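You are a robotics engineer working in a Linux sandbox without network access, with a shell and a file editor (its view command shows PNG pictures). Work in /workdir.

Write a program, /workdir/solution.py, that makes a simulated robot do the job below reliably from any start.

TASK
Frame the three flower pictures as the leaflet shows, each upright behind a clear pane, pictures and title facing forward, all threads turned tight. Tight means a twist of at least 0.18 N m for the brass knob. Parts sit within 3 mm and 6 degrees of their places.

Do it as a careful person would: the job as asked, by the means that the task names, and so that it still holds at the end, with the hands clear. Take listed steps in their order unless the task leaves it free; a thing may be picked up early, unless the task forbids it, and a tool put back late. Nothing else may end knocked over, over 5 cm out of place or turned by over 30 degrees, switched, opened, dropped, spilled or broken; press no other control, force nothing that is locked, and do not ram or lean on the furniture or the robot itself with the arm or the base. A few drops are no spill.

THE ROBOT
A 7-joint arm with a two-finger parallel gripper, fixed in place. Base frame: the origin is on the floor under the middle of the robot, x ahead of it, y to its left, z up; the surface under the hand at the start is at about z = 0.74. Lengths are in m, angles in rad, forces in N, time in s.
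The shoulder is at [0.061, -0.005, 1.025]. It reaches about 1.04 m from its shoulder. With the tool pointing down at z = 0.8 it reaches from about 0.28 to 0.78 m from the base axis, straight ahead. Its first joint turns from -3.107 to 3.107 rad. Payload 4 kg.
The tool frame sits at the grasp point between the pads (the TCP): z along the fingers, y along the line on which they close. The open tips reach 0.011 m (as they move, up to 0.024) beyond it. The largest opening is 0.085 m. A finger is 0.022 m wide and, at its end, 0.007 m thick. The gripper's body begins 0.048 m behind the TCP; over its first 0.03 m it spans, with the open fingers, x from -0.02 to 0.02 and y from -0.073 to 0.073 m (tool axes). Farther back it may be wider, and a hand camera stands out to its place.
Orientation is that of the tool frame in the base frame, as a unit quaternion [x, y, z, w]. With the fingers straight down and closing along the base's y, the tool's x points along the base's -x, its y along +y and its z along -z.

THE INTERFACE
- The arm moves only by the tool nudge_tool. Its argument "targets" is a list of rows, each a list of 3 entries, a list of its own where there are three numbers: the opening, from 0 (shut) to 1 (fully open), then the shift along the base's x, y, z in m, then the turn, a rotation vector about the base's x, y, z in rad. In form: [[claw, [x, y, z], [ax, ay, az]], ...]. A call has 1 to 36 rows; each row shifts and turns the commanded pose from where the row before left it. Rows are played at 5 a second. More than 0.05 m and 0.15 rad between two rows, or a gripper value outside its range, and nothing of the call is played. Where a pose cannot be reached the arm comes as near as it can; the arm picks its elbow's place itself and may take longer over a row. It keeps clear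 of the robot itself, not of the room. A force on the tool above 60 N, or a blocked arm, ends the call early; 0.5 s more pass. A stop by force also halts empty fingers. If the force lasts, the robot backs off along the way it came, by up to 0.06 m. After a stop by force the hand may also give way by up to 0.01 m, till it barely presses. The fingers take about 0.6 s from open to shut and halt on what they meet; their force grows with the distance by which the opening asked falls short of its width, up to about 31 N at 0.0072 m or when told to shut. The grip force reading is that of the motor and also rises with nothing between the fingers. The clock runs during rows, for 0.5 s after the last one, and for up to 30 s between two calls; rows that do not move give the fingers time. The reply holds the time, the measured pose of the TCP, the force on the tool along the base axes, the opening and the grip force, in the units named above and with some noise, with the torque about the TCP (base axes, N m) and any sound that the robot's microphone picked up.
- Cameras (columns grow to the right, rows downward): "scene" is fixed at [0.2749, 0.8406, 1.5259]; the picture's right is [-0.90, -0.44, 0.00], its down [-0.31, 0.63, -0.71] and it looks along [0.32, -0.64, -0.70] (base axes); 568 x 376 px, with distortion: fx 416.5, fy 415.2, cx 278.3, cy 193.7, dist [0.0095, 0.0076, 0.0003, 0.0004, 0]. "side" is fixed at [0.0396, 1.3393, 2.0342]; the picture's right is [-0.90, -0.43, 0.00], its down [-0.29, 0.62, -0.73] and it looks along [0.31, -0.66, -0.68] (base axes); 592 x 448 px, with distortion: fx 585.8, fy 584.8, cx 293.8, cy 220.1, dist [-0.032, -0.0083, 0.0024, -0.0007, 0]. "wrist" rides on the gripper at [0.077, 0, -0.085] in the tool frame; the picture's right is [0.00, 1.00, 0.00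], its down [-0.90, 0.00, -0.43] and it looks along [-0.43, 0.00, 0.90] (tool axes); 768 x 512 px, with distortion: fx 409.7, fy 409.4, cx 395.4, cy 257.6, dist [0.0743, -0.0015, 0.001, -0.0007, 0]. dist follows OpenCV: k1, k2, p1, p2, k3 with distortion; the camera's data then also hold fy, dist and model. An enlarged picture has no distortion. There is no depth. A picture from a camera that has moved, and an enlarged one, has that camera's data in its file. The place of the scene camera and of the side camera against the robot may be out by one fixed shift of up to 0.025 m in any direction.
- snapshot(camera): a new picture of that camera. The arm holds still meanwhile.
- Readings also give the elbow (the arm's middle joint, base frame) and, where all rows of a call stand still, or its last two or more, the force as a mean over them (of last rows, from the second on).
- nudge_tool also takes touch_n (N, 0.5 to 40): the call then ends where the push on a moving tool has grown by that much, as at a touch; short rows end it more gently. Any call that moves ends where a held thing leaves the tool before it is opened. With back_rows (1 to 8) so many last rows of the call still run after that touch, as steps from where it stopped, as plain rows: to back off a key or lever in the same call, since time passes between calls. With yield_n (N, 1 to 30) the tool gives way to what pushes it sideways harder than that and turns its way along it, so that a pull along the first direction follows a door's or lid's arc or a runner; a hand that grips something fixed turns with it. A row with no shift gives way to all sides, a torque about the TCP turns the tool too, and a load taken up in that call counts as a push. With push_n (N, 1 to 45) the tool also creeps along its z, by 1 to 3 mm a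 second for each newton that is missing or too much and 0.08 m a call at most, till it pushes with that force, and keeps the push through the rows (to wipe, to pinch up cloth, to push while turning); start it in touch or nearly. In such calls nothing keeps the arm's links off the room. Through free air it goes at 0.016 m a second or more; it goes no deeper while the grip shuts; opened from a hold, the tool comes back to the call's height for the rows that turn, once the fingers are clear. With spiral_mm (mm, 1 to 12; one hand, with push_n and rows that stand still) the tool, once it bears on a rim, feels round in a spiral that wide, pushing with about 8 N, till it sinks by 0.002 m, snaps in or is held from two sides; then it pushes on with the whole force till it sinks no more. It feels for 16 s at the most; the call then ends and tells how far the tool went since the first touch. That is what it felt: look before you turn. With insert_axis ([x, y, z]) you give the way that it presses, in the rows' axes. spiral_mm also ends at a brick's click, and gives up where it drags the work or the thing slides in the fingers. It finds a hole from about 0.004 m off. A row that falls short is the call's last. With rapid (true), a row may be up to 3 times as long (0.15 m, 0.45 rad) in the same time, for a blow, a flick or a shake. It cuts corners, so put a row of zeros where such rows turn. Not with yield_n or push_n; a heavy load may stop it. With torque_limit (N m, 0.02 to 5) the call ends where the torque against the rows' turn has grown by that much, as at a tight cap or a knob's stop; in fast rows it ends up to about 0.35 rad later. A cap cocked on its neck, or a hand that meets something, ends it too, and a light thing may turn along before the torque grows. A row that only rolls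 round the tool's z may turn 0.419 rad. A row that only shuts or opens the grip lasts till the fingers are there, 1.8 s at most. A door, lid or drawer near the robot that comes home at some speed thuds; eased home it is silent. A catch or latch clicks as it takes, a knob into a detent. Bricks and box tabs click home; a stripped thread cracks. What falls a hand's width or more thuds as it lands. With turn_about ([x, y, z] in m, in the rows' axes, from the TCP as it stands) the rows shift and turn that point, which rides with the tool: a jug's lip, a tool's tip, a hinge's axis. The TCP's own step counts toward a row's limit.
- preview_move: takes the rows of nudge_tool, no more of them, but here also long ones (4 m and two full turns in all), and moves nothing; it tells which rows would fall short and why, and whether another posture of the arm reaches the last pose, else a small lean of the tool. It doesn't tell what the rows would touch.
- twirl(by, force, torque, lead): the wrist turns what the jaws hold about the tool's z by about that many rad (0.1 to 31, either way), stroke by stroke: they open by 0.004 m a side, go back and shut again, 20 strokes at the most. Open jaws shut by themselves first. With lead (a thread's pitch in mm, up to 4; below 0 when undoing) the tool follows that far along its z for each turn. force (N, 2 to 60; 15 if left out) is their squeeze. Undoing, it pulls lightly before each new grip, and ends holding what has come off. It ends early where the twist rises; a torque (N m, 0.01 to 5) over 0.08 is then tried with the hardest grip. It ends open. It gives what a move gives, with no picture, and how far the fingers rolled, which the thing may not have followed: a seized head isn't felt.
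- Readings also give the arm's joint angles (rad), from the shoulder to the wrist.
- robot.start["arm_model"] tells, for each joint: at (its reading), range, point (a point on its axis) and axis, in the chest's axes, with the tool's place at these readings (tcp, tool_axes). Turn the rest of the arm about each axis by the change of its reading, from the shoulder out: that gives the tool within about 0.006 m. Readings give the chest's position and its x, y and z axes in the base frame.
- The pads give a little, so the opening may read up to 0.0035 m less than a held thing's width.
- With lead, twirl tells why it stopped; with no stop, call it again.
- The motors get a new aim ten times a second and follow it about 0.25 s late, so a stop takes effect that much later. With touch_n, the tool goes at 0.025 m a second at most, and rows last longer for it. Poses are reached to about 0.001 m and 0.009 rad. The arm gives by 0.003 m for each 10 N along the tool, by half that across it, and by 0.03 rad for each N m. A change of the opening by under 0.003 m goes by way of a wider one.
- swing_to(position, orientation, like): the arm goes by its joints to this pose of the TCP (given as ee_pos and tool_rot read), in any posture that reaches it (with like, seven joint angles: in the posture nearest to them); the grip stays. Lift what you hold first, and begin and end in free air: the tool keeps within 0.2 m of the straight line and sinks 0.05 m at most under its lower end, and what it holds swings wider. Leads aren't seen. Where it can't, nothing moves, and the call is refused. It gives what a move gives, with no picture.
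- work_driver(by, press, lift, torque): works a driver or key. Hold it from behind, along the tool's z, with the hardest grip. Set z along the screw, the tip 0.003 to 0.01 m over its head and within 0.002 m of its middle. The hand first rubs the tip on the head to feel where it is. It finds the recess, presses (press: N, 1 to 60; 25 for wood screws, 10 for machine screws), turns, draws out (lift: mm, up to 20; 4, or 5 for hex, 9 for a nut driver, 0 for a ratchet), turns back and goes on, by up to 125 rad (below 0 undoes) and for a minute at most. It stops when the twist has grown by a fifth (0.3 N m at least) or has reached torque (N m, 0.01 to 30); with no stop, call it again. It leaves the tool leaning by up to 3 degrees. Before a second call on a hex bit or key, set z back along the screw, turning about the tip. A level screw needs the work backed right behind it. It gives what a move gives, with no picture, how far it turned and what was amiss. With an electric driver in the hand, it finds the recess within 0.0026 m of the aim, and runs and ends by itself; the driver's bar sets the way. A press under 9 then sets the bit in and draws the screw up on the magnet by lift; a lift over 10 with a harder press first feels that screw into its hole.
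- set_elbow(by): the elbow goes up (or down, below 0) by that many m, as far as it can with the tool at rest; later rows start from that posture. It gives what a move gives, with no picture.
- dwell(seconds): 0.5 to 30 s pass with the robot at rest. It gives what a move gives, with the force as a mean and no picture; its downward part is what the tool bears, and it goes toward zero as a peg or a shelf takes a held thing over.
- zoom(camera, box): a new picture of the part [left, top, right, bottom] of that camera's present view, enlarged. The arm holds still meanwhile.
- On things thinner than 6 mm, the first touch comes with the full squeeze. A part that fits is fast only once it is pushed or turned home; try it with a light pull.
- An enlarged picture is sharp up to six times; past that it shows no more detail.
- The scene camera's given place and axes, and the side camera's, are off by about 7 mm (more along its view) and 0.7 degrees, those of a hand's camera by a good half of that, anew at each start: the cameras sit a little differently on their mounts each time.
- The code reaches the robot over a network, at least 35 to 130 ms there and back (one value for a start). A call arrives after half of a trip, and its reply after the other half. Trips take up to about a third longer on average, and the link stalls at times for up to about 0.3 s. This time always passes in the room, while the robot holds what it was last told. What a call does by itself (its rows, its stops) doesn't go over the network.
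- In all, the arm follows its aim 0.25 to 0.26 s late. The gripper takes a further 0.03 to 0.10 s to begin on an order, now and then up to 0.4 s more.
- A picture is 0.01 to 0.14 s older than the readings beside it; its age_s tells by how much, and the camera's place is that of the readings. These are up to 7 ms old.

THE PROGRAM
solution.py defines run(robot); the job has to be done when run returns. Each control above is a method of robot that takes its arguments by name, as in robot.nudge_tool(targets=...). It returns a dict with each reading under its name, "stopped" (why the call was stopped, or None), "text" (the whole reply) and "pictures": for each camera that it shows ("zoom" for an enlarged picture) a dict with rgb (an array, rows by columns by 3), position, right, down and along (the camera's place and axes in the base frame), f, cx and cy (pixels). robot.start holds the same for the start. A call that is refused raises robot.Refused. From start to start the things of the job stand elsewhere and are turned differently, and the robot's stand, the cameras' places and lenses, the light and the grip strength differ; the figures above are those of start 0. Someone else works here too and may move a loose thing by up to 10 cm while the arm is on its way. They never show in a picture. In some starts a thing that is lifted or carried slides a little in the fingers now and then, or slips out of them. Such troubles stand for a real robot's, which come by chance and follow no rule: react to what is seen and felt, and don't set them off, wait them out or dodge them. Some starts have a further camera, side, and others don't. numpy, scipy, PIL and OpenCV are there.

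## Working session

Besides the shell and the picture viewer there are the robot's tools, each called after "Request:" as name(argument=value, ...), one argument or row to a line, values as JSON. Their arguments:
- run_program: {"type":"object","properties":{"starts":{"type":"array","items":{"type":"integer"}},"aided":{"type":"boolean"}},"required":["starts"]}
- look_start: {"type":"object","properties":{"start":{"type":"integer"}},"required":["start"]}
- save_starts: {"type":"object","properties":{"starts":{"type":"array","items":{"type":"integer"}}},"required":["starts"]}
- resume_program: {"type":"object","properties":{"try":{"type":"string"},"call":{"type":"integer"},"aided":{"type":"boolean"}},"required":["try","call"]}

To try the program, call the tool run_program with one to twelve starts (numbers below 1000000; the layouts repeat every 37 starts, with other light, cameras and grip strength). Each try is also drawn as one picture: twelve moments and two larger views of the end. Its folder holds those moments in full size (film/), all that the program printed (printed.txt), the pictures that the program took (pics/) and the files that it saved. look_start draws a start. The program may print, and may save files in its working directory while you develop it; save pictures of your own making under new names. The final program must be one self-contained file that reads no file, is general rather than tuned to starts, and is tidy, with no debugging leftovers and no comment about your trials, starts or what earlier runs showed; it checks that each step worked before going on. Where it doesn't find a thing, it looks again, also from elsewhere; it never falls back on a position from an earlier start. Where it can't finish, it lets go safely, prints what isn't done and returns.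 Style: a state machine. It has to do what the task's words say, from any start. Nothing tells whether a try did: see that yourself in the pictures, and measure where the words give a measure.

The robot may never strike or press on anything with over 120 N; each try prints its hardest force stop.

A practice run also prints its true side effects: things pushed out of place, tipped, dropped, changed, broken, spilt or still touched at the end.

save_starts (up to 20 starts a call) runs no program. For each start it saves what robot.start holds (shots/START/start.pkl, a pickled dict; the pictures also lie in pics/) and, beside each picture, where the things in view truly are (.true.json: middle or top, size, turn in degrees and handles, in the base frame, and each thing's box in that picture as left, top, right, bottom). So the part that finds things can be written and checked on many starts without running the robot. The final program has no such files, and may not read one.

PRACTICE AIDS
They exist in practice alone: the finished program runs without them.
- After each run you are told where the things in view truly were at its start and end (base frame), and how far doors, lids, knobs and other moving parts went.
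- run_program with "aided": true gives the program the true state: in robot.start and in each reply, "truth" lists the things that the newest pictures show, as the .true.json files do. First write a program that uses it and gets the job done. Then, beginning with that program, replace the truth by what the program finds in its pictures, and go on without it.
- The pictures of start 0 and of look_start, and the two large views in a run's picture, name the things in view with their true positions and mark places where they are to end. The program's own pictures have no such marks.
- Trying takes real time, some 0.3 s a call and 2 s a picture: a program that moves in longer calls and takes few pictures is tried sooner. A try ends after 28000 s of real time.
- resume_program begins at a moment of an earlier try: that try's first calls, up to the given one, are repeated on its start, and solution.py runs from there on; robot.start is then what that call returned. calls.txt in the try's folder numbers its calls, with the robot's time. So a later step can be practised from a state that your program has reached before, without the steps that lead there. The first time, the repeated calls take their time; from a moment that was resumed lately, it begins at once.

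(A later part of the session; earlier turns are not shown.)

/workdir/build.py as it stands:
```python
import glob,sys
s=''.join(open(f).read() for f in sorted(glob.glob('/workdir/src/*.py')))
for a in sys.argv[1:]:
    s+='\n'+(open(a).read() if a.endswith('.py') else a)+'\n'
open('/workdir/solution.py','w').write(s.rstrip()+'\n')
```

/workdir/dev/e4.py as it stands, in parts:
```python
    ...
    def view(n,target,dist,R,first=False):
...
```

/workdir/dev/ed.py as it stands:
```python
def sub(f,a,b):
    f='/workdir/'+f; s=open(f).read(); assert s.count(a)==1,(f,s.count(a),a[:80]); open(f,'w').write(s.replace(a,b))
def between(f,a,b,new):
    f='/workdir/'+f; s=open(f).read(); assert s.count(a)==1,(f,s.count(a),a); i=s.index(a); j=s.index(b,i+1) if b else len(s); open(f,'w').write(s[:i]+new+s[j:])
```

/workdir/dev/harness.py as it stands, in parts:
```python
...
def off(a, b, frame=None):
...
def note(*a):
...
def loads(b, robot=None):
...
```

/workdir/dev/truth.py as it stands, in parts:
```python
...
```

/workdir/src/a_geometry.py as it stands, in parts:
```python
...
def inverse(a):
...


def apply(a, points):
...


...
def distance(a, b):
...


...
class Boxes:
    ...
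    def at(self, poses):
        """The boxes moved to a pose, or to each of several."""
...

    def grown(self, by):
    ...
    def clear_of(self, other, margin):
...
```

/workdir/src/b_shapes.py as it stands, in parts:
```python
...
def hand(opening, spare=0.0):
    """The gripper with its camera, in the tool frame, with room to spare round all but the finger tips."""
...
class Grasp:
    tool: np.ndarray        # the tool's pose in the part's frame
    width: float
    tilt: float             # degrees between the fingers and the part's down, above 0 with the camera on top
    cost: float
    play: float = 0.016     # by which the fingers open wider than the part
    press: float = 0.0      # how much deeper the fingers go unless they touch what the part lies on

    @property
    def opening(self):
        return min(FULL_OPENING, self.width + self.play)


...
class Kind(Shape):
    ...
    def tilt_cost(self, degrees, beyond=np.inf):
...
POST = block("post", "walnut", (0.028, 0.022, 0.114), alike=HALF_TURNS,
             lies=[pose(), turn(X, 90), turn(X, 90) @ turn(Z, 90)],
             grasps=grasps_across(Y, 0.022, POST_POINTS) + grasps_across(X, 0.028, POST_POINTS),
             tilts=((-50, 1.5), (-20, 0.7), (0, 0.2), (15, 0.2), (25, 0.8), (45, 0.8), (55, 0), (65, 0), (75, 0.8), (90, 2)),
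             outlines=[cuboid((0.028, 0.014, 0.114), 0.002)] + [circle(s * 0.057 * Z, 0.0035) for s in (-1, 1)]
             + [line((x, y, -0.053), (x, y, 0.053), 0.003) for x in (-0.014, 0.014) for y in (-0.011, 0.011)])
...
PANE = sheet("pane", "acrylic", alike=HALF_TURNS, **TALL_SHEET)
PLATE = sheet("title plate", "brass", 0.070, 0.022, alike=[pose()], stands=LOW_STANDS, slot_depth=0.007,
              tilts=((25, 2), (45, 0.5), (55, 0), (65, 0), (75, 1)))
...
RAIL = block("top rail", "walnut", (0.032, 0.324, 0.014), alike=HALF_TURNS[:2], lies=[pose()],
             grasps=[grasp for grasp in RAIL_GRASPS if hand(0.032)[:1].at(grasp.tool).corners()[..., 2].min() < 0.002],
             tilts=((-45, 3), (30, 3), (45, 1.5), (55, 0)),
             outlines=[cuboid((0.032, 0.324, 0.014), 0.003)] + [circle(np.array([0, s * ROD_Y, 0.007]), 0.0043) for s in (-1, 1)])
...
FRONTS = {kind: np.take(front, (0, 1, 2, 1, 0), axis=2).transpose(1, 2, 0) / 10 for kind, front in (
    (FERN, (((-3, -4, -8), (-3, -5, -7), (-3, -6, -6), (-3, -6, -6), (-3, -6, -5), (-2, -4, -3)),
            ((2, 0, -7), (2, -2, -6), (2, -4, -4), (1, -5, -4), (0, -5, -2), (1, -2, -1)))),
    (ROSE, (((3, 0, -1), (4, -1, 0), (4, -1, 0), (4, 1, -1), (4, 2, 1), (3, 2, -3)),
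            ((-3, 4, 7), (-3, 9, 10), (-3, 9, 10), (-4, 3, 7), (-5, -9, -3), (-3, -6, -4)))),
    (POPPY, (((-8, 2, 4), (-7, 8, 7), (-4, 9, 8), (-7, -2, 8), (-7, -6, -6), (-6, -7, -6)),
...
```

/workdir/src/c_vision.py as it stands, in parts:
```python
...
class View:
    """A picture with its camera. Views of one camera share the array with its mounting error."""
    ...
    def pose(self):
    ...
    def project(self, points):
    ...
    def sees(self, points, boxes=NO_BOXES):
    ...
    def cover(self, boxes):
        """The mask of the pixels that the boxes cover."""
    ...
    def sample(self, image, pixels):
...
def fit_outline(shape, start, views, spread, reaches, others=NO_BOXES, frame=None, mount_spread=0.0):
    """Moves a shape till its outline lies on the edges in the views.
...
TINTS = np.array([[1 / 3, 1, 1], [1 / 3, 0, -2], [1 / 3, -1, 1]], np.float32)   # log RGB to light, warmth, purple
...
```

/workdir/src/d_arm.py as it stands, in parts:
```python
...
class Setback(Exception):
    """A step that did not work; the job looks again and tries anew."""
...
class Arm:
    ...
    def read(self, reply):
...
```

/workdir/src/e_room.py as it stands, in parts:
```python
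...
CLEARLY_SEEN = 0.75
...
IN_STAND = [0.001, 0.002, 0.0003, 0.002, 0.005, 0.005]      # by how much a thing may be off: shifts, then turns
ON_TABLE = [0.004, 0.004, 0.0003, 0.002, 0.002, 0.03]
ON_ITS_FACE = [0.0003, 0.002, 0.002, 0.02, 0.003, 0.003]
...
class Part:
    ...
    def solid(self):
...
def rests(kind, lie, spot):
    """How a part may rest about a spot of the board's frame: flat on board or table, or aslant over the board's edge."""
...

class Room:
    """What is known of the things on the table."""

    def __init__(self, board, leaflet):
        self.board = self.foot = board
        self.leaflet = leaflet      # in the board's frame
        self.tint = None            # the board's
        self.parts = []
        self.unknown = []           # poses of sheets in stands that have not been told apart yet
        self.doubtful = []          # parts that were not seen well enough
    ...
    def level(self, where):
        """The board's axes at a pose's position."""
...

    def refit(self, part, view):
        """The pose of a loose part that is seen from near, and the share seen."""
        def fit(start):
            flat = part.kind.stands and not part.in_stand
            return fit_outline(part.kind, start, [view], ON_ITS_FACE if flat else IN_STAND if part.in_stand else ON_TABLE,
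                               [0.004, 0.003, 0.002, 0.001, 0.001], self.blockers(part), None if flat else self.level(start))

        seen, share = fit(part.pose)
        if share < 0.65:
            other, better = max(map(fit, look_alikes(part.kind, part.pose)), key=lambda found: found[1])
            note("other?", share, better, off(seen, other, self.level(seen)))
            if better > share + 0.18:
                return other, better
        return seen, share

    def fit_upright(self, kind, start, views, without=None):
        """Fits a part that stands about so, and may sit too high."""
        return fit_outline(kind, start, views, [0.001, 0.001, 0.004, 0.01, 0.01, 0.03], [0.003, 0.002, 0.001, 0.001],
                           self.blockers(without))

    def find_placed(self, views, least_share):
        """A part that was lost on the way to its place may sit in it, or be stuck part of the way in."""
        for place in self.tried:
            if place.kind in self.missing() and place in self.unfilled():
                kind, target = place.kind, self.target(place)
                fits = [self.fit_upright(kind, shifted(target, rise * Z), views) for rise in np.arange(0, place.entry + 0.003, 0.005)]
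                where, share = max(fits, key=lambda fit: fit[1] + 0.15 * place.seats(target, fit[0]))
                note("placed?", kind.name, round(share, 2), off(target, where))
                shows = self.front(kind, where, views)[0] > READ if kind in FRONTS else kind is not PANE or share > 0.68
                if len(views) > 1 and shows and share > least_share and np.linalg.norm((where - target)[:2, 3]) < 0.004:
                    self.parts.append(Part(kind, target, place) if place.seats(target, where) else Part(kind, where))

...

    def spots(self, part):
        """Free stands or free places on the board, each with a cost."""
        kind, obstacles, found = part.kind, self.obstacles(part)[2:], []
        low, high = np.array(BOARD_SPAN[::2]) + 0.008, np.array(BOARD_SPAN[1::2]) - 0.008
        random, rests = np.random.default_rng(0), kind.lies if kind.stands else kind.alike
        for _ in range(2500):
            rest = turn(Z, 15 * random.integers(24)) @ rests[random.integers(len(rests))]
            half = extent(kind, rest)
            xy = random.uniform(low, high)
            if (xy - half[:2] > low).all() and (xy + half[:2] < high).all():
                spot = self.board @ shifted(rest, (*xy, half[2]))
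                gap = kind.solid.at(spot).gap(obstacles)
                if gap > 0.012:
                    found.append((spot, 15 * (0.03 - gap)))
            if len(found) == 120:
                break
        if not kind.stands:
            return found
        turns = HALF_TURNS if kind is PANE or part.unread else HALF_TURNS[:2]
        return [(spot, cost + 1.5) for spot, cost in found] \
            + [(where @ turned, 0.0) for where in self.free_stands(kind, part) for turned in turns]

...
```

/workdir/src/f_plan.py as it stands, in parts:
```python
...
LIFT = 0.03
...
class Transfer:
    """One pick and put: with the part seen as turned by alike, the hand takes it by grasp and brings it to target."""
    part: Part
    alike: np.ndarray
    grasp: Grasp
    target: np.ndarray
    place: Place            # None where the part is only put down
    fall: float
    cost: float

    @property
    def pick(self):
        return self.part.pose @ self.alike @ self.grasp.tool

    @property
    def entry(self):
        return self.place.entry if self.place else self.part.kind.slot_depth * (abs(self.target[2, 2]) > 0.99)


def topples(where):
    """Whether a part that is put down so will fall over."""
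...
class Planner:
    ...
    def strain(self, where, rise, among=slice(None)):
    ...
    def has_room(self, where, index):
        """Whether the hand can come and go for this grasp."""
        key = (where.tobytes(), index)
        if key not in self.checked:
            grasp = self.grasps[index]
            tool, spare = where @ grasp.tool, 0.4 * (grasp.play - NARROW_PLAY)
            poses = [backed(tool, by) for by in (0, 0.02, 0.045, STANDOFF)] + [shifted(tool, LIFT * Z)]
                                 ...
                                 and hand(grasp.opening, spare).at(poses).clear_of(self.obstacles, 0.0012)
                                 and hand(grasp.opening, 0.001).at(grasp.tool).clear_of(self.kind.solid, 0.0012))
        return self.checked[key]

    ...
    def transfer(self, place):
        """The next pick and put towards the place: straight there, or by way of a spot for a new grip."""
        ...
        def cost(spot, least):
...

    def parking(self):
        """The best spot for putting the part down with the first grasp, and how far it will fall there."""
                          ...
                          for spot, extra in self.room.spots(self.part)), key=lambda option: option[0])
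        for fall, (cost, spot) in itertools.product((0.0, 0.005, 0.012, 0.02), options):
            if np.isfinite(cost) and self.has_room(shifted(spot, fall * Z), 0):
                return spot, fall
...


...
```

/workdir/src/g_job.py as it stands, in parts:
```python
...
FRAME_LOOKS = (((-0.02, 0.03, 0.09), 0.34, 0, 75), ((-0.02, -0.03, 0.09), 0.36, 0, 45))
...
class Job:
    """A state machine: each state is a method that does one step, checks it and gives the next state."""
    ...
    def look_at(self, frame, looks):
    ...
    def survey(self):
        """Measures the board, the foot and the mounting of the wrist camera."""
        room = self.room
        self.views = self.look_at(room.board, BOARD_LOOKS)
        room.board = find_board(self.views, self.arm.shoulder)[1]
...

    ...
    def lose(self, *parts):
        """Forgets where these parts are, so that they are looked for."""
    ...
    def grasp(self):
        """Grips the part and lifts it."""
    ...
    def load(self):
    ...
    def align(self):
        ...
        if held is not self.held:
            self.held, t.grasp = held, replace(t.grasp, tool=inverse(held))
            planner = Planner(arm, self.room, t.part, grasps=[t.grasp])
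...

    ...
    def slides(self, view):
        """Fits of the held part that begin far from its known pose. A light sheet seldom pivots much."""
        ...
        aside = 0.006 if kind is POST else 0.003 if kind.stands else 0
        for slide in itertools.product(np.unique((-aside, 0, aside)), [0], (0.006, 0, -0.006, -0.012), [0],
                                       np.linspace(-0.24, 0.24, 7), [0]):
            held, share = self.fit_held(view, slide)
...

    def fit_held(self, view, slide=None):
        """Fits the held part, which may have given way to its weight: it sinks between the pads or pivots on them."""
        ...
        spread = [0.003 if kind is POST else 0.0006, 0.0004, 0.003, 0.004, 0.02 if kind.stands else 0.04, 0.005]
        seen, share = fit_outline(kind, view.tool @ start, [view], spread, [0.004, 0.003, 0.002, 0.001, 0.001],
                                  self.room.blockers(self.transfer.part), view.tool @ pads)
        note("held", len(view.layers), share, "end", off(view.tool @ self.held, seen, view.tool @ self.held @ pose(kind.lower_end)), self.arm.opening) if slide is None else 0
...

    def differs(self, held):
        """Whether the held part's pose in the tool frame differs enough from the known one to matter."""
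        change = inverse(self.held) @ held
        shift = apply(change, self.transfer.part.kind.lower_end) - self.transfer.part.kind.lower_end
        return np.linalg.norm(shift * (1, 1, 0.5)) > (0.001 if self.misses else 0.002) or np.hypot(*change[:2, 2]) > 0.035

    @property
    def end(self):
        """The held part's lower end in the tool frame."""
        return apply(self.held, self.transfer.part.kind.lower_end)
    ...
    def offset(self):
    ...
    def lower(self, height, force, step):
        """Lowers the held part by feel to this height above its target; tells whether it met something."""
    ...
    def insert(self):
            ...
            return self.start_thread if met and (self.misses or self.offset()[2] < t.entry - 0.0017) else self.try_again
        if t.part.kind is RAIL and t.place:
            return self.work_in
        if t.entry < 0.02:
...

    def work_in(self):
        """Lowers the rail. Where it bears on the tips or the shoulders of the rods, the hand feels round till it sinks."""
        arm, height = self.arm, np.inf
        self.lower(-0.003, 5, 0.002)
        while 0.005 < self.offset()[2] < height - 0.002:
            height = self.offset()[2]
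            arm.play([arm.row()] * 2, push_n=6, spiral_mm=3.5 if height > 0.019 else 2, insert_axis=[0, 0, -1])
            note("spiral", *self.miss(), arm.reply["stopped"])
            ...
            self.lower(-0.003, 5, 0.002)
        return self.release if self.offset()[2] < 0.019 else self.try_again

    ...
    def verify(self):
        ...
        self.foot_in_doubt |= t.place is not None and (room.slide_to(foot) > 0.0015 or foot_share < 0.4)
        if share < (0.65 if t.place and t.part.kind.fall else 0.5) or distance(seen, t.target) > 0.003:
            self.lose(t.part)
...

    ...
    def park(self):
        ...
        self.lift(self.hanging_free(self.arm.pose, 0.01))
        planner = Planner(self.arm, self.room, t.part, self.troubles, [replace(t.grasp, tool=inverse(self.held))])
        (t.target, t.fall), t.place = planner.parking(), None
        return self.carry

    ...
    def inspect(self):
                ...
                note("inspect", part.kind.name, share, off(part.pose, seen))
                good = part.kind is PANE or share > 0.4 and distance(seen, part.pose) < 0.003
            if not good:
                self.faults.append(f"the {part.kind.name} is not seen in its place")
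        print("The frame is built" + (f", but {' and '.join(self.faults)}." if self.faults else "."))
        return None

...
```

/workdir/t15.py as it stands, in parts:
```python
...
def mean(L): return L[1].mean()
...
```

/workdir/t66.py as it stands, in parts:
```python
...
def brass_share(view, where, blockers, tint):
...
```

```bash
cd /workdir && timeout 500 python t66.py 2>&1 | cut -c1-230 | tail -50
```

```text
19/0 540 t 60 known 0.92 | fit 0.92 0.80 [-0.0 -0.0 0.0 | 0 -1 -2] | best 0.92 0.80  | old 0.12
19/10 668 t 45 known 0.94 | fit 0.97 1.00 [0.0 -0.0 0.5 | -0 7 -0] | best 0.97 1.00  
19/3 537 t 60 known 0.98 | fit 0.99 0.89 [0.0 -0.0 0.4 | -0 1 0] | best 0.99 0.97  
19/8 573 t 55 known 0.79 | fit 0.98 0.77 [0.2 -0.0 1.1 | 0 -0 -2] | best 0.98 0.83  | old 0.00
19/9 582 t 60 known 0.83 | fit 1.00 0.94 [0.2 0.0 1.2 | 0 -0 -1] | best 1.00 0.94  
19/9 587 t 60 known 0.82 | fit 1.00 0.88 [0.2 0.0 1.2 | 0 -0 -1] | best 1.00 0.88  | old 0.91
19/9 594 t 60 known 0.89 | fit 1.00 0.96 [0.2 0.0 1.2 | 0 0 -1] | best 1.00 0.96  
19/9 601 t 60 known 0.76 | fit 1.00 0.97 [0.2 0.0 1.4 | 0 2 -1] | best 1.00 0.97  
19/9 608 t 60 known 0.74 | fit 1.00 0.94 [0.2 0.0 1.4 | 0 2 -1] | best 1.00 0.94  
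19/9 619 t 60 known 0.76 | fit 0.99 1.00 [0.4 0.0 1.3 | 0 -7 -1] | best 0.99 1.00  
19/9 643 t 45 known 0.84 | fit 0.94 0.96 [0.2 -0.0 0.6 | -0 6 -0] | best 0.93 1.00  
19/9 649 t 45 known 0.81 | fit 0.93 0.92 [0.2 -0.0 0.6 | -0 5 0] | best 0.93 1.00 [0.5 -0.0 -3.6 | -0 7 0] | old 0.93
21/0 674 t 45 known -0.01 | fit 0.13 0.71 [0.2 -0.0 0.6 | -0 6 0] | best 0.98 0.68 [4.1 0.0 -4.2 | 0 -135 1] | old -0.72
22/11 606 t 60 known 0.92 | fit 0.99 0.79 [0.4 -0.0 -0.1 | 0 -16 -0] | best 0.99 0.82  | old -0.02
22/11 613 t 60 known 0.91 | fit 0.99 0.79 [0.4 -0.0 -0.1 | 0 -16 -0] | best 0.98 0.81 [1.0 -0.0 -2.1 | -0 -15 0] | old 0.09
22/17 565 t 55 known 0.89 | fit 0.95 1.00 [0.2 0.0 0.9 | -0 -0 1] | best 0.95 1.00  
22/18 642 t 45 known 0.94 | fit 0.98 0.75 [-0.4 0.0 0.3 | 0 14 0] | best 1.00 0.98 [-0.7 0.0 0.1 | -0 62 0] | old 0.97
22/19 687 t 60 known 1.00 | fit 1.00 0.88 [-0.0 0.0 0.5 | 0 3 -0] | best 1.00 1.00  
22/4 688 t 60 known 0.92 | fit 0.99 0.82 [0.4 -0.1 0.3 | 0 -14 -1] | best 0.99 0.82  | old 0.84
22/4 693 t 60 known 0.89 | fit 0.99 0.82 [0.4 -0.0 0.3 | 0 -14 -1] | best 0.99 0.82  | old 0.17
22/4 700 t 60 known 0.88 | fit 0.87 0.83 [-0.2 0.0 0.2 | 0 9 -0] | best 0.87 0.83  
22/4 708 t 60 known 0.93 | fit 0.99 0.80 [0.4 -0.0 0.3 | 0 -11 -1] | best 0.99 0.82  | old 0.84
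22/6 713 t 55 known 0.67 | fit 1.00 1.00 [0.4 0.0 1.5 | 0 -0 -0] | best 1.00 1.00  | old 0.20
22/6 718 t 55 known 0.68 | fit 1.00 1.00 [0.4 -0.0 1.4 | -0 0 0] | best 1.00 1.00  
22/6 725 t 55 known 0.49 | fit 0.49 1.00 [-0.0 -0.0 -0.0 | 0 2 -0] | best 0.98 0.89 [-1.4 0.0 -0.9 | 0 74 -0] 
22/6 752 t 70 known 0.79 | fit 1.00 0.82 [-0.1 -0.0 1.8 | 0 9 -0] | best 1.00 0.95  
24/16 776 t 55 known 0.80 | fit 0.98 0.78 [0.0 0.0 0.8 | 0 5 -1] | best 0.98 1.00  
24/19 678 t 60 known 0.78 | fit 0.68 0.61 [-0.2 -0.0 -0.8 | -0 4 1] | best 1.00 0.92 [2.0 0.0 -0.6 | -0 -92 1] | old 1.00
24/21 640 t 60 known 0.78 | fit 0.97 0.77 [0.6 0.0 1.7 | -0 -12 0] | best 0.98 0.81 [1.5 -0.0 1.1 | -0 -68 -0] | old 0.92
24/21 646 t 60 known 0.78 | fit 0.97 0.76 [0.5 0.0 1.8 | -0 -11 0] | best 0.98 0.81 [1.5 -0.0 1.1 | -0 -68 -0] | old 0.85
24/21 693 t 120 known 0.83 | fit 0.30 0.58 [-0.0 -0.0 -1.4 | 0 1 -0] | best 0.92 0.75 [-0.9 0.0 0.7 | -0 80 0] | old 0.86
24/21 701 t 120 known 0.89 | fit 0.90 0.79 [0.1 0.0 -0.1 | 0 -1 0] | best 0.95 0.98 [3.1 -0.0 0.0 | 0 -1 -0] | old 0.95
24/21 722 t 90 known 0.64 | fit 0.66 0.99 [0.1 -0.0 0.5 | 0 -1 -0] | best 0.66 0.99  
24/21 743 t 50 known 0.95 | fit 0.95 0.84 [0.2 -0.0 -0.6 | 0 -5 -0] | best 0.95 0.84  | old -0.20
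24/22 677 t 55 known 0.70 | fit 0.94 0.89 [0.2 0.0 1.6 | 0 5 -1] | best 0.94 0.89  | old 0.32
24/23 626 t 35 known 0.71 | fit 0.64 0.60 [-0.3 0.0 -0.3 | 0 9 0] | best 0.83 0.92 [-2.6 -0.0 -4.3 | 0 100 1] | old 0.61
24/24 589 t 35 known 0.59 | fit 0.80 0.69 [-0.2 -0.0 -0.6 | -0 15 0] | best 0.95 0.96 [-1.4 0.0 0.1 | 0 75 -1] | old 0.48
24/24 596 t 35 known 0.99 | fit 0.99 1.00 [0.1 0.0 -0.1 | -0 2 0] | best 0.99 1.00 [0.1 0.0 -6.0 | 0 2 -0] | old 0.96
24/24 615 t 35 known 0.88 | fit 0.66 0.82 [-0.4 0.0 -0.3 | -0 12 -1] | best 0.94 0.96 [-2.0 0.0 -4.8 | -0 78 -1] | old 0.27
24/25 683 t 45 known 1.00 | fit 1.00 1.00 [0.0 0.0 0.0 | -0 3 2] | best 1.00 1.00  | old 0.97
24/25 688 t 45 known 1.00 | fit 1.00 1.00 [0.0 0.0 0.0 | -0 3 2] | best 1.00 1.00  
24/25 732 t 75 known 0.97 | fit 0.98 0.94 [0.3 -0.0 -0.4 | 0 -10 -1] | best 0.98 0.94  
insp 18/1:0.02/0.29 18/1:-0.04/0.18 18/2:0.07/0.25 18/2:0.02/0.19 18/5:0.02/0.08 18/5:0.10/0.25 19/0:0.99/1.00 19/0:1.00/0.88 19/10:0.99/0.74 19/10:0.92/0.94 19/3:0.99/1.00 19/3:1.00/1.00 19/8:0.94/1.00 19/8:1.00/1.00 19/9:0.98/0.
seen 19/0:0.70/0.84 19/10:1.00/0.81 19/3:0.99/0.93 19/8:1.00/1.00 19/9:1.00/0.98 19/9:0.99/0.81 21/0:0.69/0.96 21/0:0.95/0.72 22/11:0.77/0.71 22/17:0.99/0.95 22/18:0.98/0.89 22/19:1.00/0.98 22/4:0.97/1.00 22/6:1.00/0.98 22/6:1.00/
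put 19/0:1.00/0.77 19/10:1.00/0.73 19/3:1.00/0.69 19/8:1.00/0.92 19/9:1.00/1.00 19/9:0.97/0.83 22/11:1.00/0.89 22/17:1.00/0.77 22/18:1.00/0.89 22/19:0.99/0.89 22/4:0.98/0.87 22/6:1.00/0.89 22/6:0.96/0.85 24/16:1.00/0.65 24/19:1.00
```

```bash
cd /workdir && cat > e1.py <<'EOF'
exec(open('/workdir/dev/ed.py').read())
E,G,F,B='src/e_room.py','src/g_job.py','src/f_plan.py','src/b_shapes.py'
sub(E,'''class Room:
    """What is known''','''def brass_share(view, where, blockers, board_tint):
    """Up to 1: how much of the plate at this pose shows yellow, less what does so right beside it."""
    profile = [(0, -0.011), (0, 0.011)] + [(x, z) for x in (-0.0015, 0.0015) for z in np.linspace(-0.0105, 0.0105, 8)]
    points = apply(where, np.array([(x, y, z) for y in np.linspace(-0.033, 0.033, 23) for x, z in profile]))
    points = points[view.sees(points, blockers + view.hand + PLATE.solid.grown(-0.0002).at(where))]
    if len(points) < 10:
        return 0.0
    yellow = np.float32(board_tint[2] - view.log @ TINTS[:, 2] > 0.12)
    gap = cv2.distanceTransform(1 - view.cover(PLATE.solid.at(where)), cv2.DIST_L2, 3)
    return float(view.sample(yellow, view.project(points)[None]).mean() - 1.5 * yellow[(gap > 2.5) & (gap < 6)].mean())


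class Room:
    """What is known''')
between(E,'''    def refit(self, part, view):''','''        seen, share = fit(part.pose)''','''    def fit(self, kind, start, views, spread, reaches, without=None, frame=None):
        """A part's pose and the share seen. The upright plate's edges are like a slot's, so its colour counts most."""
        blockers = self.blockers(without)
        where, share = fit_outline(kind, start, views, spread, reaches, blockers, frame)
        if kind is PLATE and abs(where[2, 2]) > 0.9:
            share = (share + 2 * max(brass_share(view, where, blockers, self.tint) for view in views)) / 3
        return where, share

    def refit(self, part, view):
        """The pose of a loose part that is seen from near, and the share seen."""
        def fit(start):
            flat = part.kind.stands and not part.in_stand
            return self.fit(part.kind, start, [view], ON_ITS_FACE if flat else IN_STAND if part.in_stand else ON_TABLE,
                            [0.004, 0.003, 0.002, 0.001, 0.001], part, None if flat else self.level(start))

''')
sub(E,'''        return fit_outline(kind, start, views, [0.001, 0.001, 0.004, 0.01, 0.01, 0.03], [0.003, 0.002, 0.001, 0.001],
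                           self.blockers(without))''','''        return self.fit(kind, start, views, [0.001, 0.001, 0.004, 0.01, 0.01, 0.03], [0.003, 0.002, 0.001, 0.001], without)''')
sub(E,"if kind in FRONTS else kind is not PANE or share > 0.68","if kind in FRONTS else not kind.stands or share > 0.68")
sub(E,'''    def spots(self, part):
        """Free stands or free places on the board, each with a cost."""''','''    def spots(self, part, rests=None):
        """Free stands or free places on the board, each with a cost. On the board the part is turned as one of rests."""''')
sub(E,"random, rests = np.random.default_rng(0), kind.lies if kind.stands else kind.alike","random, rests = np.random.default_rng(0), rests or (kind.lies if kind.stands else kind.alike)")
# parking
between(F,'''    def parking(self):''','''        for fall, (cost, spot)''','''    def parking(self, origin):
        """The best spot for putting down the held part, which came from origin, and how far it will fall there."""
        kind, room = self.kind, self.room
        spots = room.spots(self.part) + [(origin, 1 + 3 * topples(origin))]
        if kind is POST:
            spots += [(spot, extra + 1) for spot, extra in room.spots(self.part, [lie @ alike for lie in kind.lies[1:] for alike in kind.alike])]
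        options = sorted(((extra + self.strain(spot, LIFT)[0] + 2 * distance(spot, self.arm.pose), spot)
                          for spot, extra in spots), key=lambda option: option[0])
''')
sub(F,"itertools.product((0.0, 0.005, 0.012, 0.02), options)","itertools.product((0.0, 0.005, 0.012, 0.02, 0.035), options)")
sub(F,'''                                 and hand(grasp.opening, 0.001).at(grasp.tool).clear_of(self.kind.solid, 0.0012))''','''                                 and (grasp.made or hand(grasp.opening, 0.001).at(grasp.tool).clear_of(self.kind.solid, 0.0012)))''')
sub(B,'''    press: float = 0.0      # how much deeper the fingers go unless they touch what the part lies on
''','''    press: float = 0.0      # how much deeper the fingers go unless they touch what the part lies on
    made: bool = False      # for the grasp with which a part is held now
''')
sub(G,"replace(t.grasp, tool=inverse(held))","replace(t.grasp, tool=inverse(held), made=True)")
sub(G,"[replace(t.grasp, tool=inverse(self.held))])","[replace(t.grasp, tool=inverse(self.held), made=True)])")
sub(G,"planner.parking(), None","planner.parking(t.part.pose @ t.alike), None")
# in hand
sub(G,'''        seen, share = fit_outline(kind, view.tool @ start, [view], spread, [0.004, 0.003, 0.002, 0.001, 0.001],
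                                  self.room.blockers(self.transfer.part), view.tool @ pads)''','''        seen, share = self.room.fit(kind, view.tool @ start, [view], spread, [0.004, 0.003, 0.002, 0.001, 0.001],
                                    self.transfer.part, view.tool @ pads)''')
between(G,'''    def differs(self, held):''','''    @property
    def end(self):''','''    def differs(self, held):
        """Whether a pose of the held part differs from the known one by more than the camera's view of it leaves in doubt."""
        t, change = self.transfer, inverse(self.held) @ held
        kind = t.part.kind
        doubt = 4 if kind is not RAIL and (not t.entry or kind.tilt_cost(t.grasp.tilt) > 0.7) else 1
        shift = np.linalg.norm((apply(change, kind.lower_end) - kind.lower_end) * (1, 1, 0.5))
        return shift > doubt * (0.001 if self.misses else 0.002) or np.hypot(*change[:2, 2]) > doubt * 0.035

''')
sub(G,"        if t.part.kind is RAIL and t.place:\n            return self.work_in","        if t.part.kind in (RAIL, PLATE) and t.place:\n            return self.work_in")
between(G,'''    def work_in(self):''','''            height = self.offset()[2]
            arm.play''','''    def work_in(self):
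        """Lowers the rail or the plate. Where it bears on a rod's tip or shoulder or on a rim, the hand feels round."""
        arm, height = self.arm, np.inf
        home, engaged = (0.005, 0.019) if self.transfer.part.kind is RAIL else (0.003, 0.003)
        self.lower(-0.003, 5, 0.002)
        while home < self.offset()[2] < height - 0.002:
''')
sub(G,"return self.release if self.offset()[2] < 0.019 else self.try_again","return self.release if self.offset()[2] < engaged else self.try_again")
sub(G,"(0.65 if t.place and t.part.kind.fall else 0.5)","(0.65 if t.place and t.part.kind.stands else 0.5)")
sub(G,'''                good = part.kind is PANE or share > 0.4 and distance(seen, part.pose) < 0.003
            if not good:
                self.faults.append(f"the {part.kind.name} is not seen in its place")
''','''                good = part.kind is PANE or share > (0.6 if part.kind is PLATE else 0.4) and distance(seen, part.pose) < 0.003
            if not good and part.kind is PLATE:
                self.lose(part)
                raise Setback("the title plate is not in its slot")
            if not good:
                faults.append(f"the {part.kind.name} is not seen in its place")
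''')
sub(G,'''        room = self.room
        views = self.look_at(room.foot, FRAME_LOOKS)''','''        room, faults = self.room, list(self.faults)
        views = self.look_at(room.foot, FRAME_LOOKS)''')
sub(G,'''(f", but {' and '.join(self.faults)}." if self.faults else ".")''','''(f", but {' and '.join(faults)}." if faults else ".")''')
EOF
python e1.py && cat > t71.py <<'EOF'
exec(open('dev/lib.py').read())
QUIET=1
cases=pickle.load(open('dev/plate_cases.pkl','rb'))
out={}
for c in cases:
    S=loads(c['state']); r=S['room']; v=View(c['pic'],c['mount'],c['opening']); t=S['transfer']; tag=f"{c['run'][1:3]}/{c['run'][9:]}"
    if c['what']=='held':
        J=Job.__new__(Job); J.__dict__.update(S); J.arm=v
        h,sh=J.fit_held(v)
        o,b=max(J.slides(v),key=lambda x:x[1])
        acc=(sh<CLEARLY_SEEN or J.misses) and b>sh+(.1 if J.misses else .2)
        e=lambda a: off(J.held,a,J.held@pose(PLATE.lower_end))
        if acc or J.differs(h) or sh<.75: print(tag,c['n'],'t',t.grasp.tilt,'m',J.misses,f'fit {sh:.2f}',e(h),J.differs(h),f'| best {b:.2f}',e(o),acc,J.differs(o))
    else:
        if c['what']=='seen': w,sh=r.refit(t.part,v)
        else: w,sh=r.fit_upright(PLATE,t.target,[v],t.part)
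        out.setdefault(c['what'],[]).append(f"{tag}:{sh:.2f}")
for k,v in out.items(): print(k,' '.join(v))
EOF
timeout 550 python t71.py
```

```text
21/0 674 t 45 m 0 fit 0.37 [0.2 -0.0 0.6 | -0 6 0] False | best 0.84 [3.2 0.0 -13.8 | 0 -65 1] True True
22/6 725 t 55 m 0 fit 0.66 [-0.0 -0.0 -0.0 | 0 2 -0] False | best 0.93 [-1.4 0.0 -0.9 | 0 74 -0] True True
24/19 678 t 60 m 0 fit 0.67 [-0.2 -0.0 -0.8 | -0 4 1] False | best 0.92 [2.0 0.0 -0.6 | -0 -92 1] True True
24/21 646 t 60 m 1 fit 0.86 [0.5 0.0 1.8 | -0 -11 0] True | best 0.91 [1.5 -0.0 1.1 | -0 -68 -0] False True
24/21 693 t 120 m 0 fit 0.58 [-0.0 -0.0 -1.4 | 0 1 -0] False | best 0.80 [-3.7 0.0 1.0 | 0 79 0] True False
24/23 626 t 35 m 0 fit 0.46 [-0.3 0.0 -0.3 | 0 9 0] False | best 0.86 [-2.6 -0.0 -4.3 | 0 100 1] True False
24/24 589 t 35 m 0 fit 0.63 [-0.2 -0.0 -0.6 | -0 15 0] False | best 0.93 [-1.4 0.0 0.1 | 0 75 -1] True False
24/24 615 t 35 m 0 fit 0.69 [-0.4 0.0 -0.3 | -0 12 -1] False | best 0.93 [-2.0 0.0 -4.8 | -0 78 -1] True False
insp 18/1:0.11 18/1:0.03 18/2:0.13 18/2:0.08 18/5:0.04 18/5:0.15 19/0:1.00 19/0:0.96 19/10:0.90 19/10:0.93 19/3:0.99 19/3:1.00 19/8:0.96 19/8:1.00 19/9:0.97 19/9:0.89 22/11:0.92 22/11:0.95 22/17:0.98 22/17:0.98 22/18:0.90 22/18:0.95 22/19:0.90 22/19:0.99 22/4:0.71 22/4:0.72 22/6:0.89 22/6:0.87 23/0:0.00 23/0:0.00 23/1:0.13 23/1:0.15 23/16:-0.02 23/16:-0.23 23/19:0.01 23/19:-0.22 23/5:0.05 23/5:-0.26 24/16:0.90 24/16:0.87 24/19:0.99 24/19:0.99 24/21:0.96 24/21:0.96 24/22:0.85 24/22:0.98 24/23:0.10 24/23:0.22 24/24:0.83 24/24:0.86 24/25:0.98 24/25:1.00
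seen 19/0:0.75 19/10:0.94 19/3:0.97 19/8:1.00 19/9:0.99 19/9:0.93 21/0:0.78 21/0:0.88 22/11:0.74 22/17:0.98 22/18:0.95 22/19:0.99 22/4:0.98 22/6:0.99 22/6:0.99 24/16:0.95 24/19:0.68 24/21:0.93 24/21:0.90 24/21:0.93 24/21:1.00 24/22:0.98 24/23:0.99 24/24:0.84 24/24:0.97 24/25:0.99 24/25:0.96 24/25:0.93
put 19/0:0.92 19/10:0.90 19/3:0.90 19/8:0.95 19/9:1.00 19/9:0.89 22/11:0.93 22/17:0.85 22/18:0.94 22/19:0.96 22/4:0.94 22/6:0.96 22/6:0.92 24/16:0.88 24/19:0.94 24/21:0.32 24/21:0.93 24/21:0.96 24/21:0.95 24/22:0.87 24/23:0.19 24/24:0.95 24/24:0.91 24/25:0.86
```

```bash
cd /workdir && cat > e2.py <<'EOF'
exec(open('/workdir/dev/ed.py').read())
G='src/g_job.py'
sub(G,'''        for slide in itertools.product(np.unique((-aside, 0, aside)), [0], (0.006, 0, -0.006, -0.012), [0],
''','''        sink = 0.003 if kind is PLATE else 0.006
        for slide in itertools.product(np.unique((-aside, 0, aside)), [0], (sink, 0, -sink, -2 * sink), [0],
''')
EOF
python e2.py; cat > dev/aim.py <<'EOF'
_carry = Job.carry
def carry(self):
    first = self.transfer.place is not None and self.transfer.place not in self.room.tried
    nxt = _carry(self)
    if first:
        k = int(abs(self.arm.shoulder[0]) * 1e7) % 4
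        self.aside = self.room.foot[:3, 0] * (0.0011, -0.0011, 0.0017, -0.0017)[k]; note('AIM', k)
    return nxt
Job.carry = carry
EOF
python build.py dev/truth.py dev/harness.py "ONLY=[13]" LIMIT=900 dev/aim.py dev/run2.py
```

```text
(no output)
```

Request:
run_program(
  starts=[19,21,23,24,9,4],
)

```text
start 19: the program ran to its end; ended at 160 s after 63 calls; force stops 0; side effects: none; picture: runs/025_start19/film.png
truly, at the start (base frame, m): grooved post middle [0.412, 0.12, 0.766], turned -90.0 degrees; grooved post middle [0.412, 0.065, 0.766], turned -90.0 degrees; grooved post middle [0.412, 0.01, 0.766], turned -90.0 degrees; grooved post middle [0.412, -0.045, 0.766], turned -90.0 degrees; fern picture middle [0.495, 0.665, 0.808], turned -90.0 degrees; acrylic pane middle [0.525, 0.035, 0.808], turned -90.0 degrees; rose picture middle [0.385, 0.595, 0.808], turned -90.0 degrees; acrylic pane middle [0.58, 0.035, 0.808], turned -90.0 degrees; poppy picture middle [0.605, 0.585, 0.808], turned -90.0 degrees; acrylic pane middle [0.635, 0.035, 0.808], turned -90.0 degrees; top rail middle [0.316, 0.468, 0.747], turned -89.0 degrees; title plate middle [0.385, 0.425, 0.763], turned -90.0 degrees; brass knob middle [0.653, 0.257, 0.767], turned -30.0 degrees; brass knob middle [0.408, 0.199, 0.767], turned -53.0 degrees; framing board middle [0.505, 0.325, 0.753], turned -90.0 degrees
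truly, at the end (base frame, m): grooved post middle [0.412, 0.12, 0.766], turned -90.0 degrees; grooved post middle [0.412, 0.065, 0.766], turned -90.0 degrees; grooved post middle [0.412, 0.01, 0.766], turned -90.0 degrees; grooved post middle [0.412, -0.045, 0.766], turned -90.0 degrees; fern picture middle [0.495, 0.665, 0.808], turned -90.0 degrees; acrylic pane middle [0.525, 0.035, 0.808], turned -90.0 degrees; rose picture middle [0.385, 0.595, 0.808], turned -90.0 degrees; acrylic pane middle [0.58, 0.035, 0.808], turned -90.0 degrees; poppy picture middle [0.605, 0.585, 0.808], turned -90.0 degrees; acrylic pane middle [0.635, 0.035, 0.808], turned -90.0 degrees; top rail middle [0.316, 0.468, 0.747], turned -89.0 degrees; title plate middle [0.527, 0.325, 0.783], turned -90.0 degrees; brass knob middle [0.653, 0.257, 0.767], turned -30.0 degrees; brass knob middle [0.408, 0.199, 0.767], turned -53.0 degrees; frame foot middle [0.557, 0.325, 0.831], turned -90.0 degrees; framing board middle [0.505, 0.325, 0.753], turned -90.0 degrees
The frame is built, but the rose picture is not seen in its place and the fern picture is not seen in its place and the top rail is not seen in its place and the knob is not seen in its place.

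start 21: the program ran to its end; ended at 149 s after 63 calls; force stops 0; side effects: none; picture: runs/025_start21/film.png
truly, at the start (base frame, m): grooved post middle [0.512, 0.07, 0.766], turned -90.0 degrees; grooved post middle [0.512, 0.015, 0.766], turned -90.0 degrees; grooved post middle [0.512, -0.04, 0.766], turned -90.0 degrees; grooved post middle [0.512, -0.095, 0.766], turned -90.0 degrees; fern picture middle [0.595, 0.615, 0.808], turned -90.0 degrees; acrylic pane middle [0.625, -0.015, 0.808], turned -90.0 degrees; rose picture middle [0.485, 0.545, 0.808], turned -90.0 degrees; acrylic pane middle [0.68, -0.015, 0.808], turned -90.0 degrees; poppy picture middle [0.705, 0.535, 0.808], turned -90.0 degrees; acrylic pane middle [0.735, -0.015, 0.808], turned -90.0 degrees; top rail middle [0.56, 0.275, 0.759], turned -90.0 degrees; title plate middle [0.485, 0.375, 0.763], turned -90.0 degrees; brass knob middle [0.517, 0.113, 0.767], turned -3.0 degrees; brass knob middle [0.41, -0.065, 0.755], turned -39.0 degrees
truly, at the end (base frame, m): grooved post middle [0.512, 0.07, 0.766], turned -90.0 degrees; grooved post middle [0.512, 0.015, 0.766], turned -90.0 degrees; grooved post middle [0.512, -0.04, 0.766], turned -90.0 degrees; grooved post middle [0.512, -0.095, 0.766], turned -90.0 degrees; fern picture middle [0.595, 0.615, 0.808], turned -90.0 degrees; acrylic pane middle [0.625, -0.015, 0.808], turned -90.0 degrees; rose picture middle [0.485, 0.545, 0.808], turned -90.0 degrees; acrylic pane middle [0.68, -0.015, 0.808], turned -90.0 degrees; poppy picture middle [0.705, 0.535, 0.808], turned -90.0 degrees; acrylic pane middle [0.735, -0.015, 0.808], turned -90.0 degrees; top rail middle [0.56, 0.275, 0.759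], turned -90.0 degrees; title plate middle [0.627, 0.276, 0.783], turned -90.0 degrees; brass knob middle [0.517, 0.113, 0.767], turned -3.0 degrees; brass knob middle [0.41, -0.065, 0.755], turned -39.0 degrees; frame foot middle [0.657, 0.275, 0.831], turned -90.0 degrees; framing board middle [0.605, 0.275, 0.753], turned -90.0 degrees
The frame is built, but the rose picture is not seen in its place and the fern picture is not seen in its place and the knob is not seen in its place.

start 23: the program ran to its end; ended at 242 s after 80 calls; force stops 0; side effects: none; picture: runs/025_start23/film.png
truly, at the start (base frame, m): grooved post middle [0.362, 0.02, 0.766], turned -90.0 degrees; grooved post middle [0.362, -0.035, 0.766], turned -90.0 degrees; grooved post middle [0.362, -0.09, 0.766], turned -90.0 degrees; grooved post middle [0.362, -0.145, 0.766], turned -90.0 degrees; fern picture middle [0.445, 0.565, 0.808], turned -90.0 degrees; acrylic pane middle [0.475, -0.065, 0.808], turned -90.0 degrees; rose picture middle [0.335, 0.495, 0.808], turned -90.0 degrees; acrylic pane middle [0.53, -0.065, 0.808], turned -90.0 degrees; poppy picture middle [0.555, 0.485, 0.808], turned -90.0 degrees; acrylic pane middle [0.585, -0.065, 0.808], turned -90.0 degrees; top rail middle [0.41, 0.225, 0.759], turned -90.0 degrees; title plate middle [0.335, 0.325, 0.763], turned -90.0 degrees; brass knob middle [0.274, 0.184, 0.755], turned 5.0 degrees; brass knob middle [0.271, 0.3, 0.755], turned 122.0 degrees; frame foot middle [0.507, 0.225, 0.831], turned -90.0 degrees; framing board middle [0.455, 0.225, 0.753], turned -90.0 degrees
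truly, at the end (base frame, m): grooved post middle [0.362, 0.02, 0.766], turned -90.0 degrees; grooved post middle [0.362, -0.035, 0.766], turned -90.0 degrees; grooved post middle [0.362, -0.09, 0.766], turned -90.0 degrees; grooved post middle [0.362, -0.145, 0.766], turned -90.0 degrees; fern picture middle [0.445, 0.565, 0.808], turned -90.0 degrees; acrylic pane middle [0.475, -0.065, 0.808], turned -90.0 degrees; rose picture middle [0.335, 0.495, 0.808], turned -90.0 degrees; acrylic pane middle [0.53, -0.065, 0.808], turned -90.0 degrees; poppy picture middle [0.555, 0.485, 0.808], turned -90.0 degrees; acrylic pane middle [0.585, -0.065, 0.808], turned -90.0 degrees; top rail middle [0.41, 0.225, 0.759], turned -90.0 degrees; title plate middle [0.477, 0.225, 0.783], turned -90.0 degrees; brass knob middle [0.274, 0.184, 0.755], turned 5.0 degrees; brass knob middle [0.271, 0.3, 0.755], turned 122.0 degrees; frame foot middle [0.507, 0.225, 0.831], turned -90.0 degrees; framing board middle [0.455, 0.225, 0.753], turned -90.0 degrees
The frame is built, but the fern picture is not seen in its place and the knob is not seen in its place and the knob is not seen in its place and the rose picture is not seen in its place.

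start 24: the program ran to its end; ended at 139 s after 59 calls; force stops 0; side effects: none; picture: runs/025_start24/film.png
truly, at the start (base frame, m): grooved post middle [0.362, 0.02, 0.766], turned -90.0 degrees; grooved post middle [0.362, -0.035, 0.766], turned -90.0 degrees; grooved post middle [0.362, -0.09, 0.766], turned -90.0 degrees; grooved post middle [0.362, -0.145, 0.766], turned -90.0 degrees; fern picture middle [0.445, 0.565, 0.808], turned -90.0 degrees; acrylic pane middle [0.475, -0.065, 0.808], turned -90.0 degrees; rose picture middle [0.335, 0.495, 0.808], turned -90.0 degrees; acrylic pane middle [0.53, -0.065, 0.808], turned -90.0 degrees; poppy picture middle [0.555, 0.485, 0.808], turned -90.0 degrees; acrylic pane middle [0.585, -0.065, 0.808], turned -90.0 degrees; top rail middle [0.41, 0.225, 0.759], turned -90.0 degrees; title plate middle [0.335, 0.325, 0.763], turned -90.0 degrees; brass knob middle [0.293, 0.488, 0.767], turned -119.0 degrees; brass knob middle [0.343, 0.073, 0.767], turned 100.0 degrees; frame foot middle [0.507, 0.225, 0.831], turned -90.0 degrees; framing board middle [0.455, 0.225, 0.753], turned -90.0 degrees
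truly, at the end (base frame, m): grooved post middle [0.362, 0.02, 0.766], turned -90.0 degrees; grooved post middle [0.362, -0.035, 0.766], turned -90.0 degrees; grooved post middle [0.362, -0.09, 0.766], turned -90.0 degrees; grooved post middle [0.362, -0.145, 0.766], turned -90.0 degrees; fern picture middle [0.445, 0.565, 0.808], turned -90.0 degrees; acrylic pane middle [0.475, -0.065, 0.808], turned -90.0 degrees; rose picture middle [0.335, 0.495, 0.808], turned -90.0 degrees; acrylic pane middle [0.53, -0.065, 0.808], turned -90.0 degrees; poppy picture middle [0.555, 0.485, 0.808], turned -90.0 degrees; acrylic pane middle [0.585, -0.065, 0.808], turned -90.0 degrees; top rail middle [0.41, 0.225, 0.759], turned -90.0 degrees; title plate middle [0.477, 0.224, 0.783], turned -90.0 degrees; brass knob middle [0.293, 0.488, 0.767], turned -119.0 degrees; brass knob middle [0.343, 0.073, 0.767], turned 100.0 degrees; frame foot middle [0.507, 0.225, 0.831], turned -90.0 degrees; framing board middle [0.455, 0.225, 0.753], turned -90.0 degrees
The frame is built, but the rose picture is not seen in its place and the fern picture is not seen in its place and the knob is not seen in its place.

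start 9: the program ran to its end; ended at 178 s after 66 calls; force stops 0; side effects: none; picture: runs/025_start9/film.png
truly, at the start (base frame, m): grooved post middle [0.462, 0.07, 0.766], turned -90.0 degrees; grooved post middle [0.462, 0.015, 0.766], turned -90.0 degrees; grooved post middle [0.462, -0.04, 0.766], turned -90.0 degrees; grooved post middle [0.462, -0.095, 0.766], turned -90.0 degrees; fern picture middle [0.545, 0.615, 0.808], turned -90.0 degrees; acrylic pane middle [0.575, -0.015, 0.808], turned -90.0 degrees; rose picture middle [0.435, 0.545, 0.808], turned -90.0 degrees; acrylic pane middle [0.63, -0.015, 0.808], turned -90.0 degrees; poppy picture middle [0.655, 0.535, 0.808], turned -90.0 degrees; acrylic pane middle [0.685, -0.015, 0.808], turned -90.0 degrees; top rail middle [0.51, 0.275, 0.759], turned -90.0 degrees; title plate middle [0.435, 0.375, 0.763], turned -90.0 degrees; brass knob middle [0.474, 0.509, 0.767], turned -101.0 degrees; brass knob middle [0.394, 0.494, 0.767], turned -27.0 degrees; framing board middle [0.555, 0.275, 0.753], turned -90.0 degrees; frame foot middle [0.607, 0.275, 0.831], turned -90.0 degrees
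truly, at the end (base frame, m): grooved post middle [0.462, 0.07, 0.766], turned -90.0 degrees; grooved post middle [0.462, 0.015, 0.766], turned -90.0 degrees; grooved post middle [0.462, -0.04, 0.766], turned -90.0 degrees; grooved post middle [0.462, -0.095, 0.766], turned -90.0 degrees; fern picture middle [0.545, 0.615, 0.808], turned -90.0 degrees; acrylic pane middle [0.575, -0.015, 0.808], turned -90.0 degrees; rose picture middle [0.435, 0.545, 0.808], turned -90.0 degrees; acrylic pane middle [0.63, -0.015, 0.808], turned -90.0 degrees; poppy picture middle [0.655, 0.535, 0.808], turned -90.0 degrees; acrylic pane middle [0.685, -0.015, 0.808], turned -90.0 degrees; top rail middle [0.51, 0.275, 0.759], turned -90.0 degrees; title plate middle [0.577, 0.276, 0.783], turned -90.0 degrees; brass knob middle [0.474, 0.509, 0.767], turned -101.0 degrees; brass knob middle [0.394, 0.494, 0.767], turned -27.0 degrees; frame foot middle [0.607, 0.275, 0.831], turned -90.0 degrees; framing board middle [0.555, 0.275, 0.753], turned -90.0 degrees
The frame is built, but the rose picture is not seen in its place and the fern picture is not seen in its place and the knob is not seen in its place.

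start 4: the program ran to its end; ended at 166 s after 62 calls; force stops 0; side effects: none; picture: runs/025_start4/film.png
truly, at the start (base frame, m): grooved post middle [0.462, 0.12, 0.766], turned -90.0 degrees; grooved post middle [0.462, 0.065, 0.766], turned -90.0 degrees; grooved post middle [0.462, 0.01, 0.766], turned -90.0 degrees; grooved post middle [0.462, -0.045, 0.766], turned -90.0 degrees; fern picture middle [0.545, 0.665, 0.808], turned -90.0 degrees; acrylic pane middle [0.575, 0.035, 0.808], turned -90.0 degrees; rose picture middle [0.435, 0.595, 0.808], turned -90.0 degrees; acrylic pane middle [0.63, 0.035, 0.808], turned -90.0 degrees; poppy picture middle [0.655, 0.585, 0.808], turned -90.0 degrees; acrylic pane middle [0.685, 0.035, 0.808], turned -90.0 degrees; top rail middle [0.493, 0.468, 0.759], turned -94.0 degrees; title plate middle [0.435, 0.425, 0.763], turned -90.0 degrees; brass knob middle [0.508, 0.198, 0.767], turned -135.0 degrees; brass knob middle [0.707, 0.303, 0.767], turned -150.0 degrees
truly, at the end (base frame, m): grooved post middle [0.462, 0.12, 0.766], turned -90.0 degrees; grooved post middle [0.462, 0.065, 0.766], turned -90.0 degrees; grooved post middle [0.462, 0.01, 0.766], turned -90.0 degrees; grooved post middle [0.462, -0.045, 0.766], turned -90.0 degrees; fern picture middle [0.545, 0.665, 0.808], turned -90.0 degrees; acrylic pane middle [0.575, 0.035, 0.808], turned -90.0 degrees; rose picture middle [0.435, 0.595, 0.808], turned -90.0 degrees; acrylic pane middle [0.63, 0.035, 0.808], turned -90.0 degrees; poppy picture middle [0.655, 0.585, 0.808], turned -90.0 degrees; acrylic pane middle [0.685, 0.035, 0.808], turned -90.0 degrees; top rail middle [0.493, 0.468, 0.759], turned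 -94.0 degrees; title plate middle [0.577, 0.324, 0.783], turned -90.0 degrees; brass knob middle [0.508, 0.198, 0.767], turned -135.0 degrees; brass knob middle [0.707, 0.303, 0.767], turned -150.0 degrees; frame foot middle [0.607, 0.325, 0.831], turned -90.0 degrees; framing board middle [0.555, 0.325, 0.753], turned -90.0 degrees
The frame is built, but the rose picture is not seen in its place and the fern picture is not seen in its place and the knob is not seen in its place.
```

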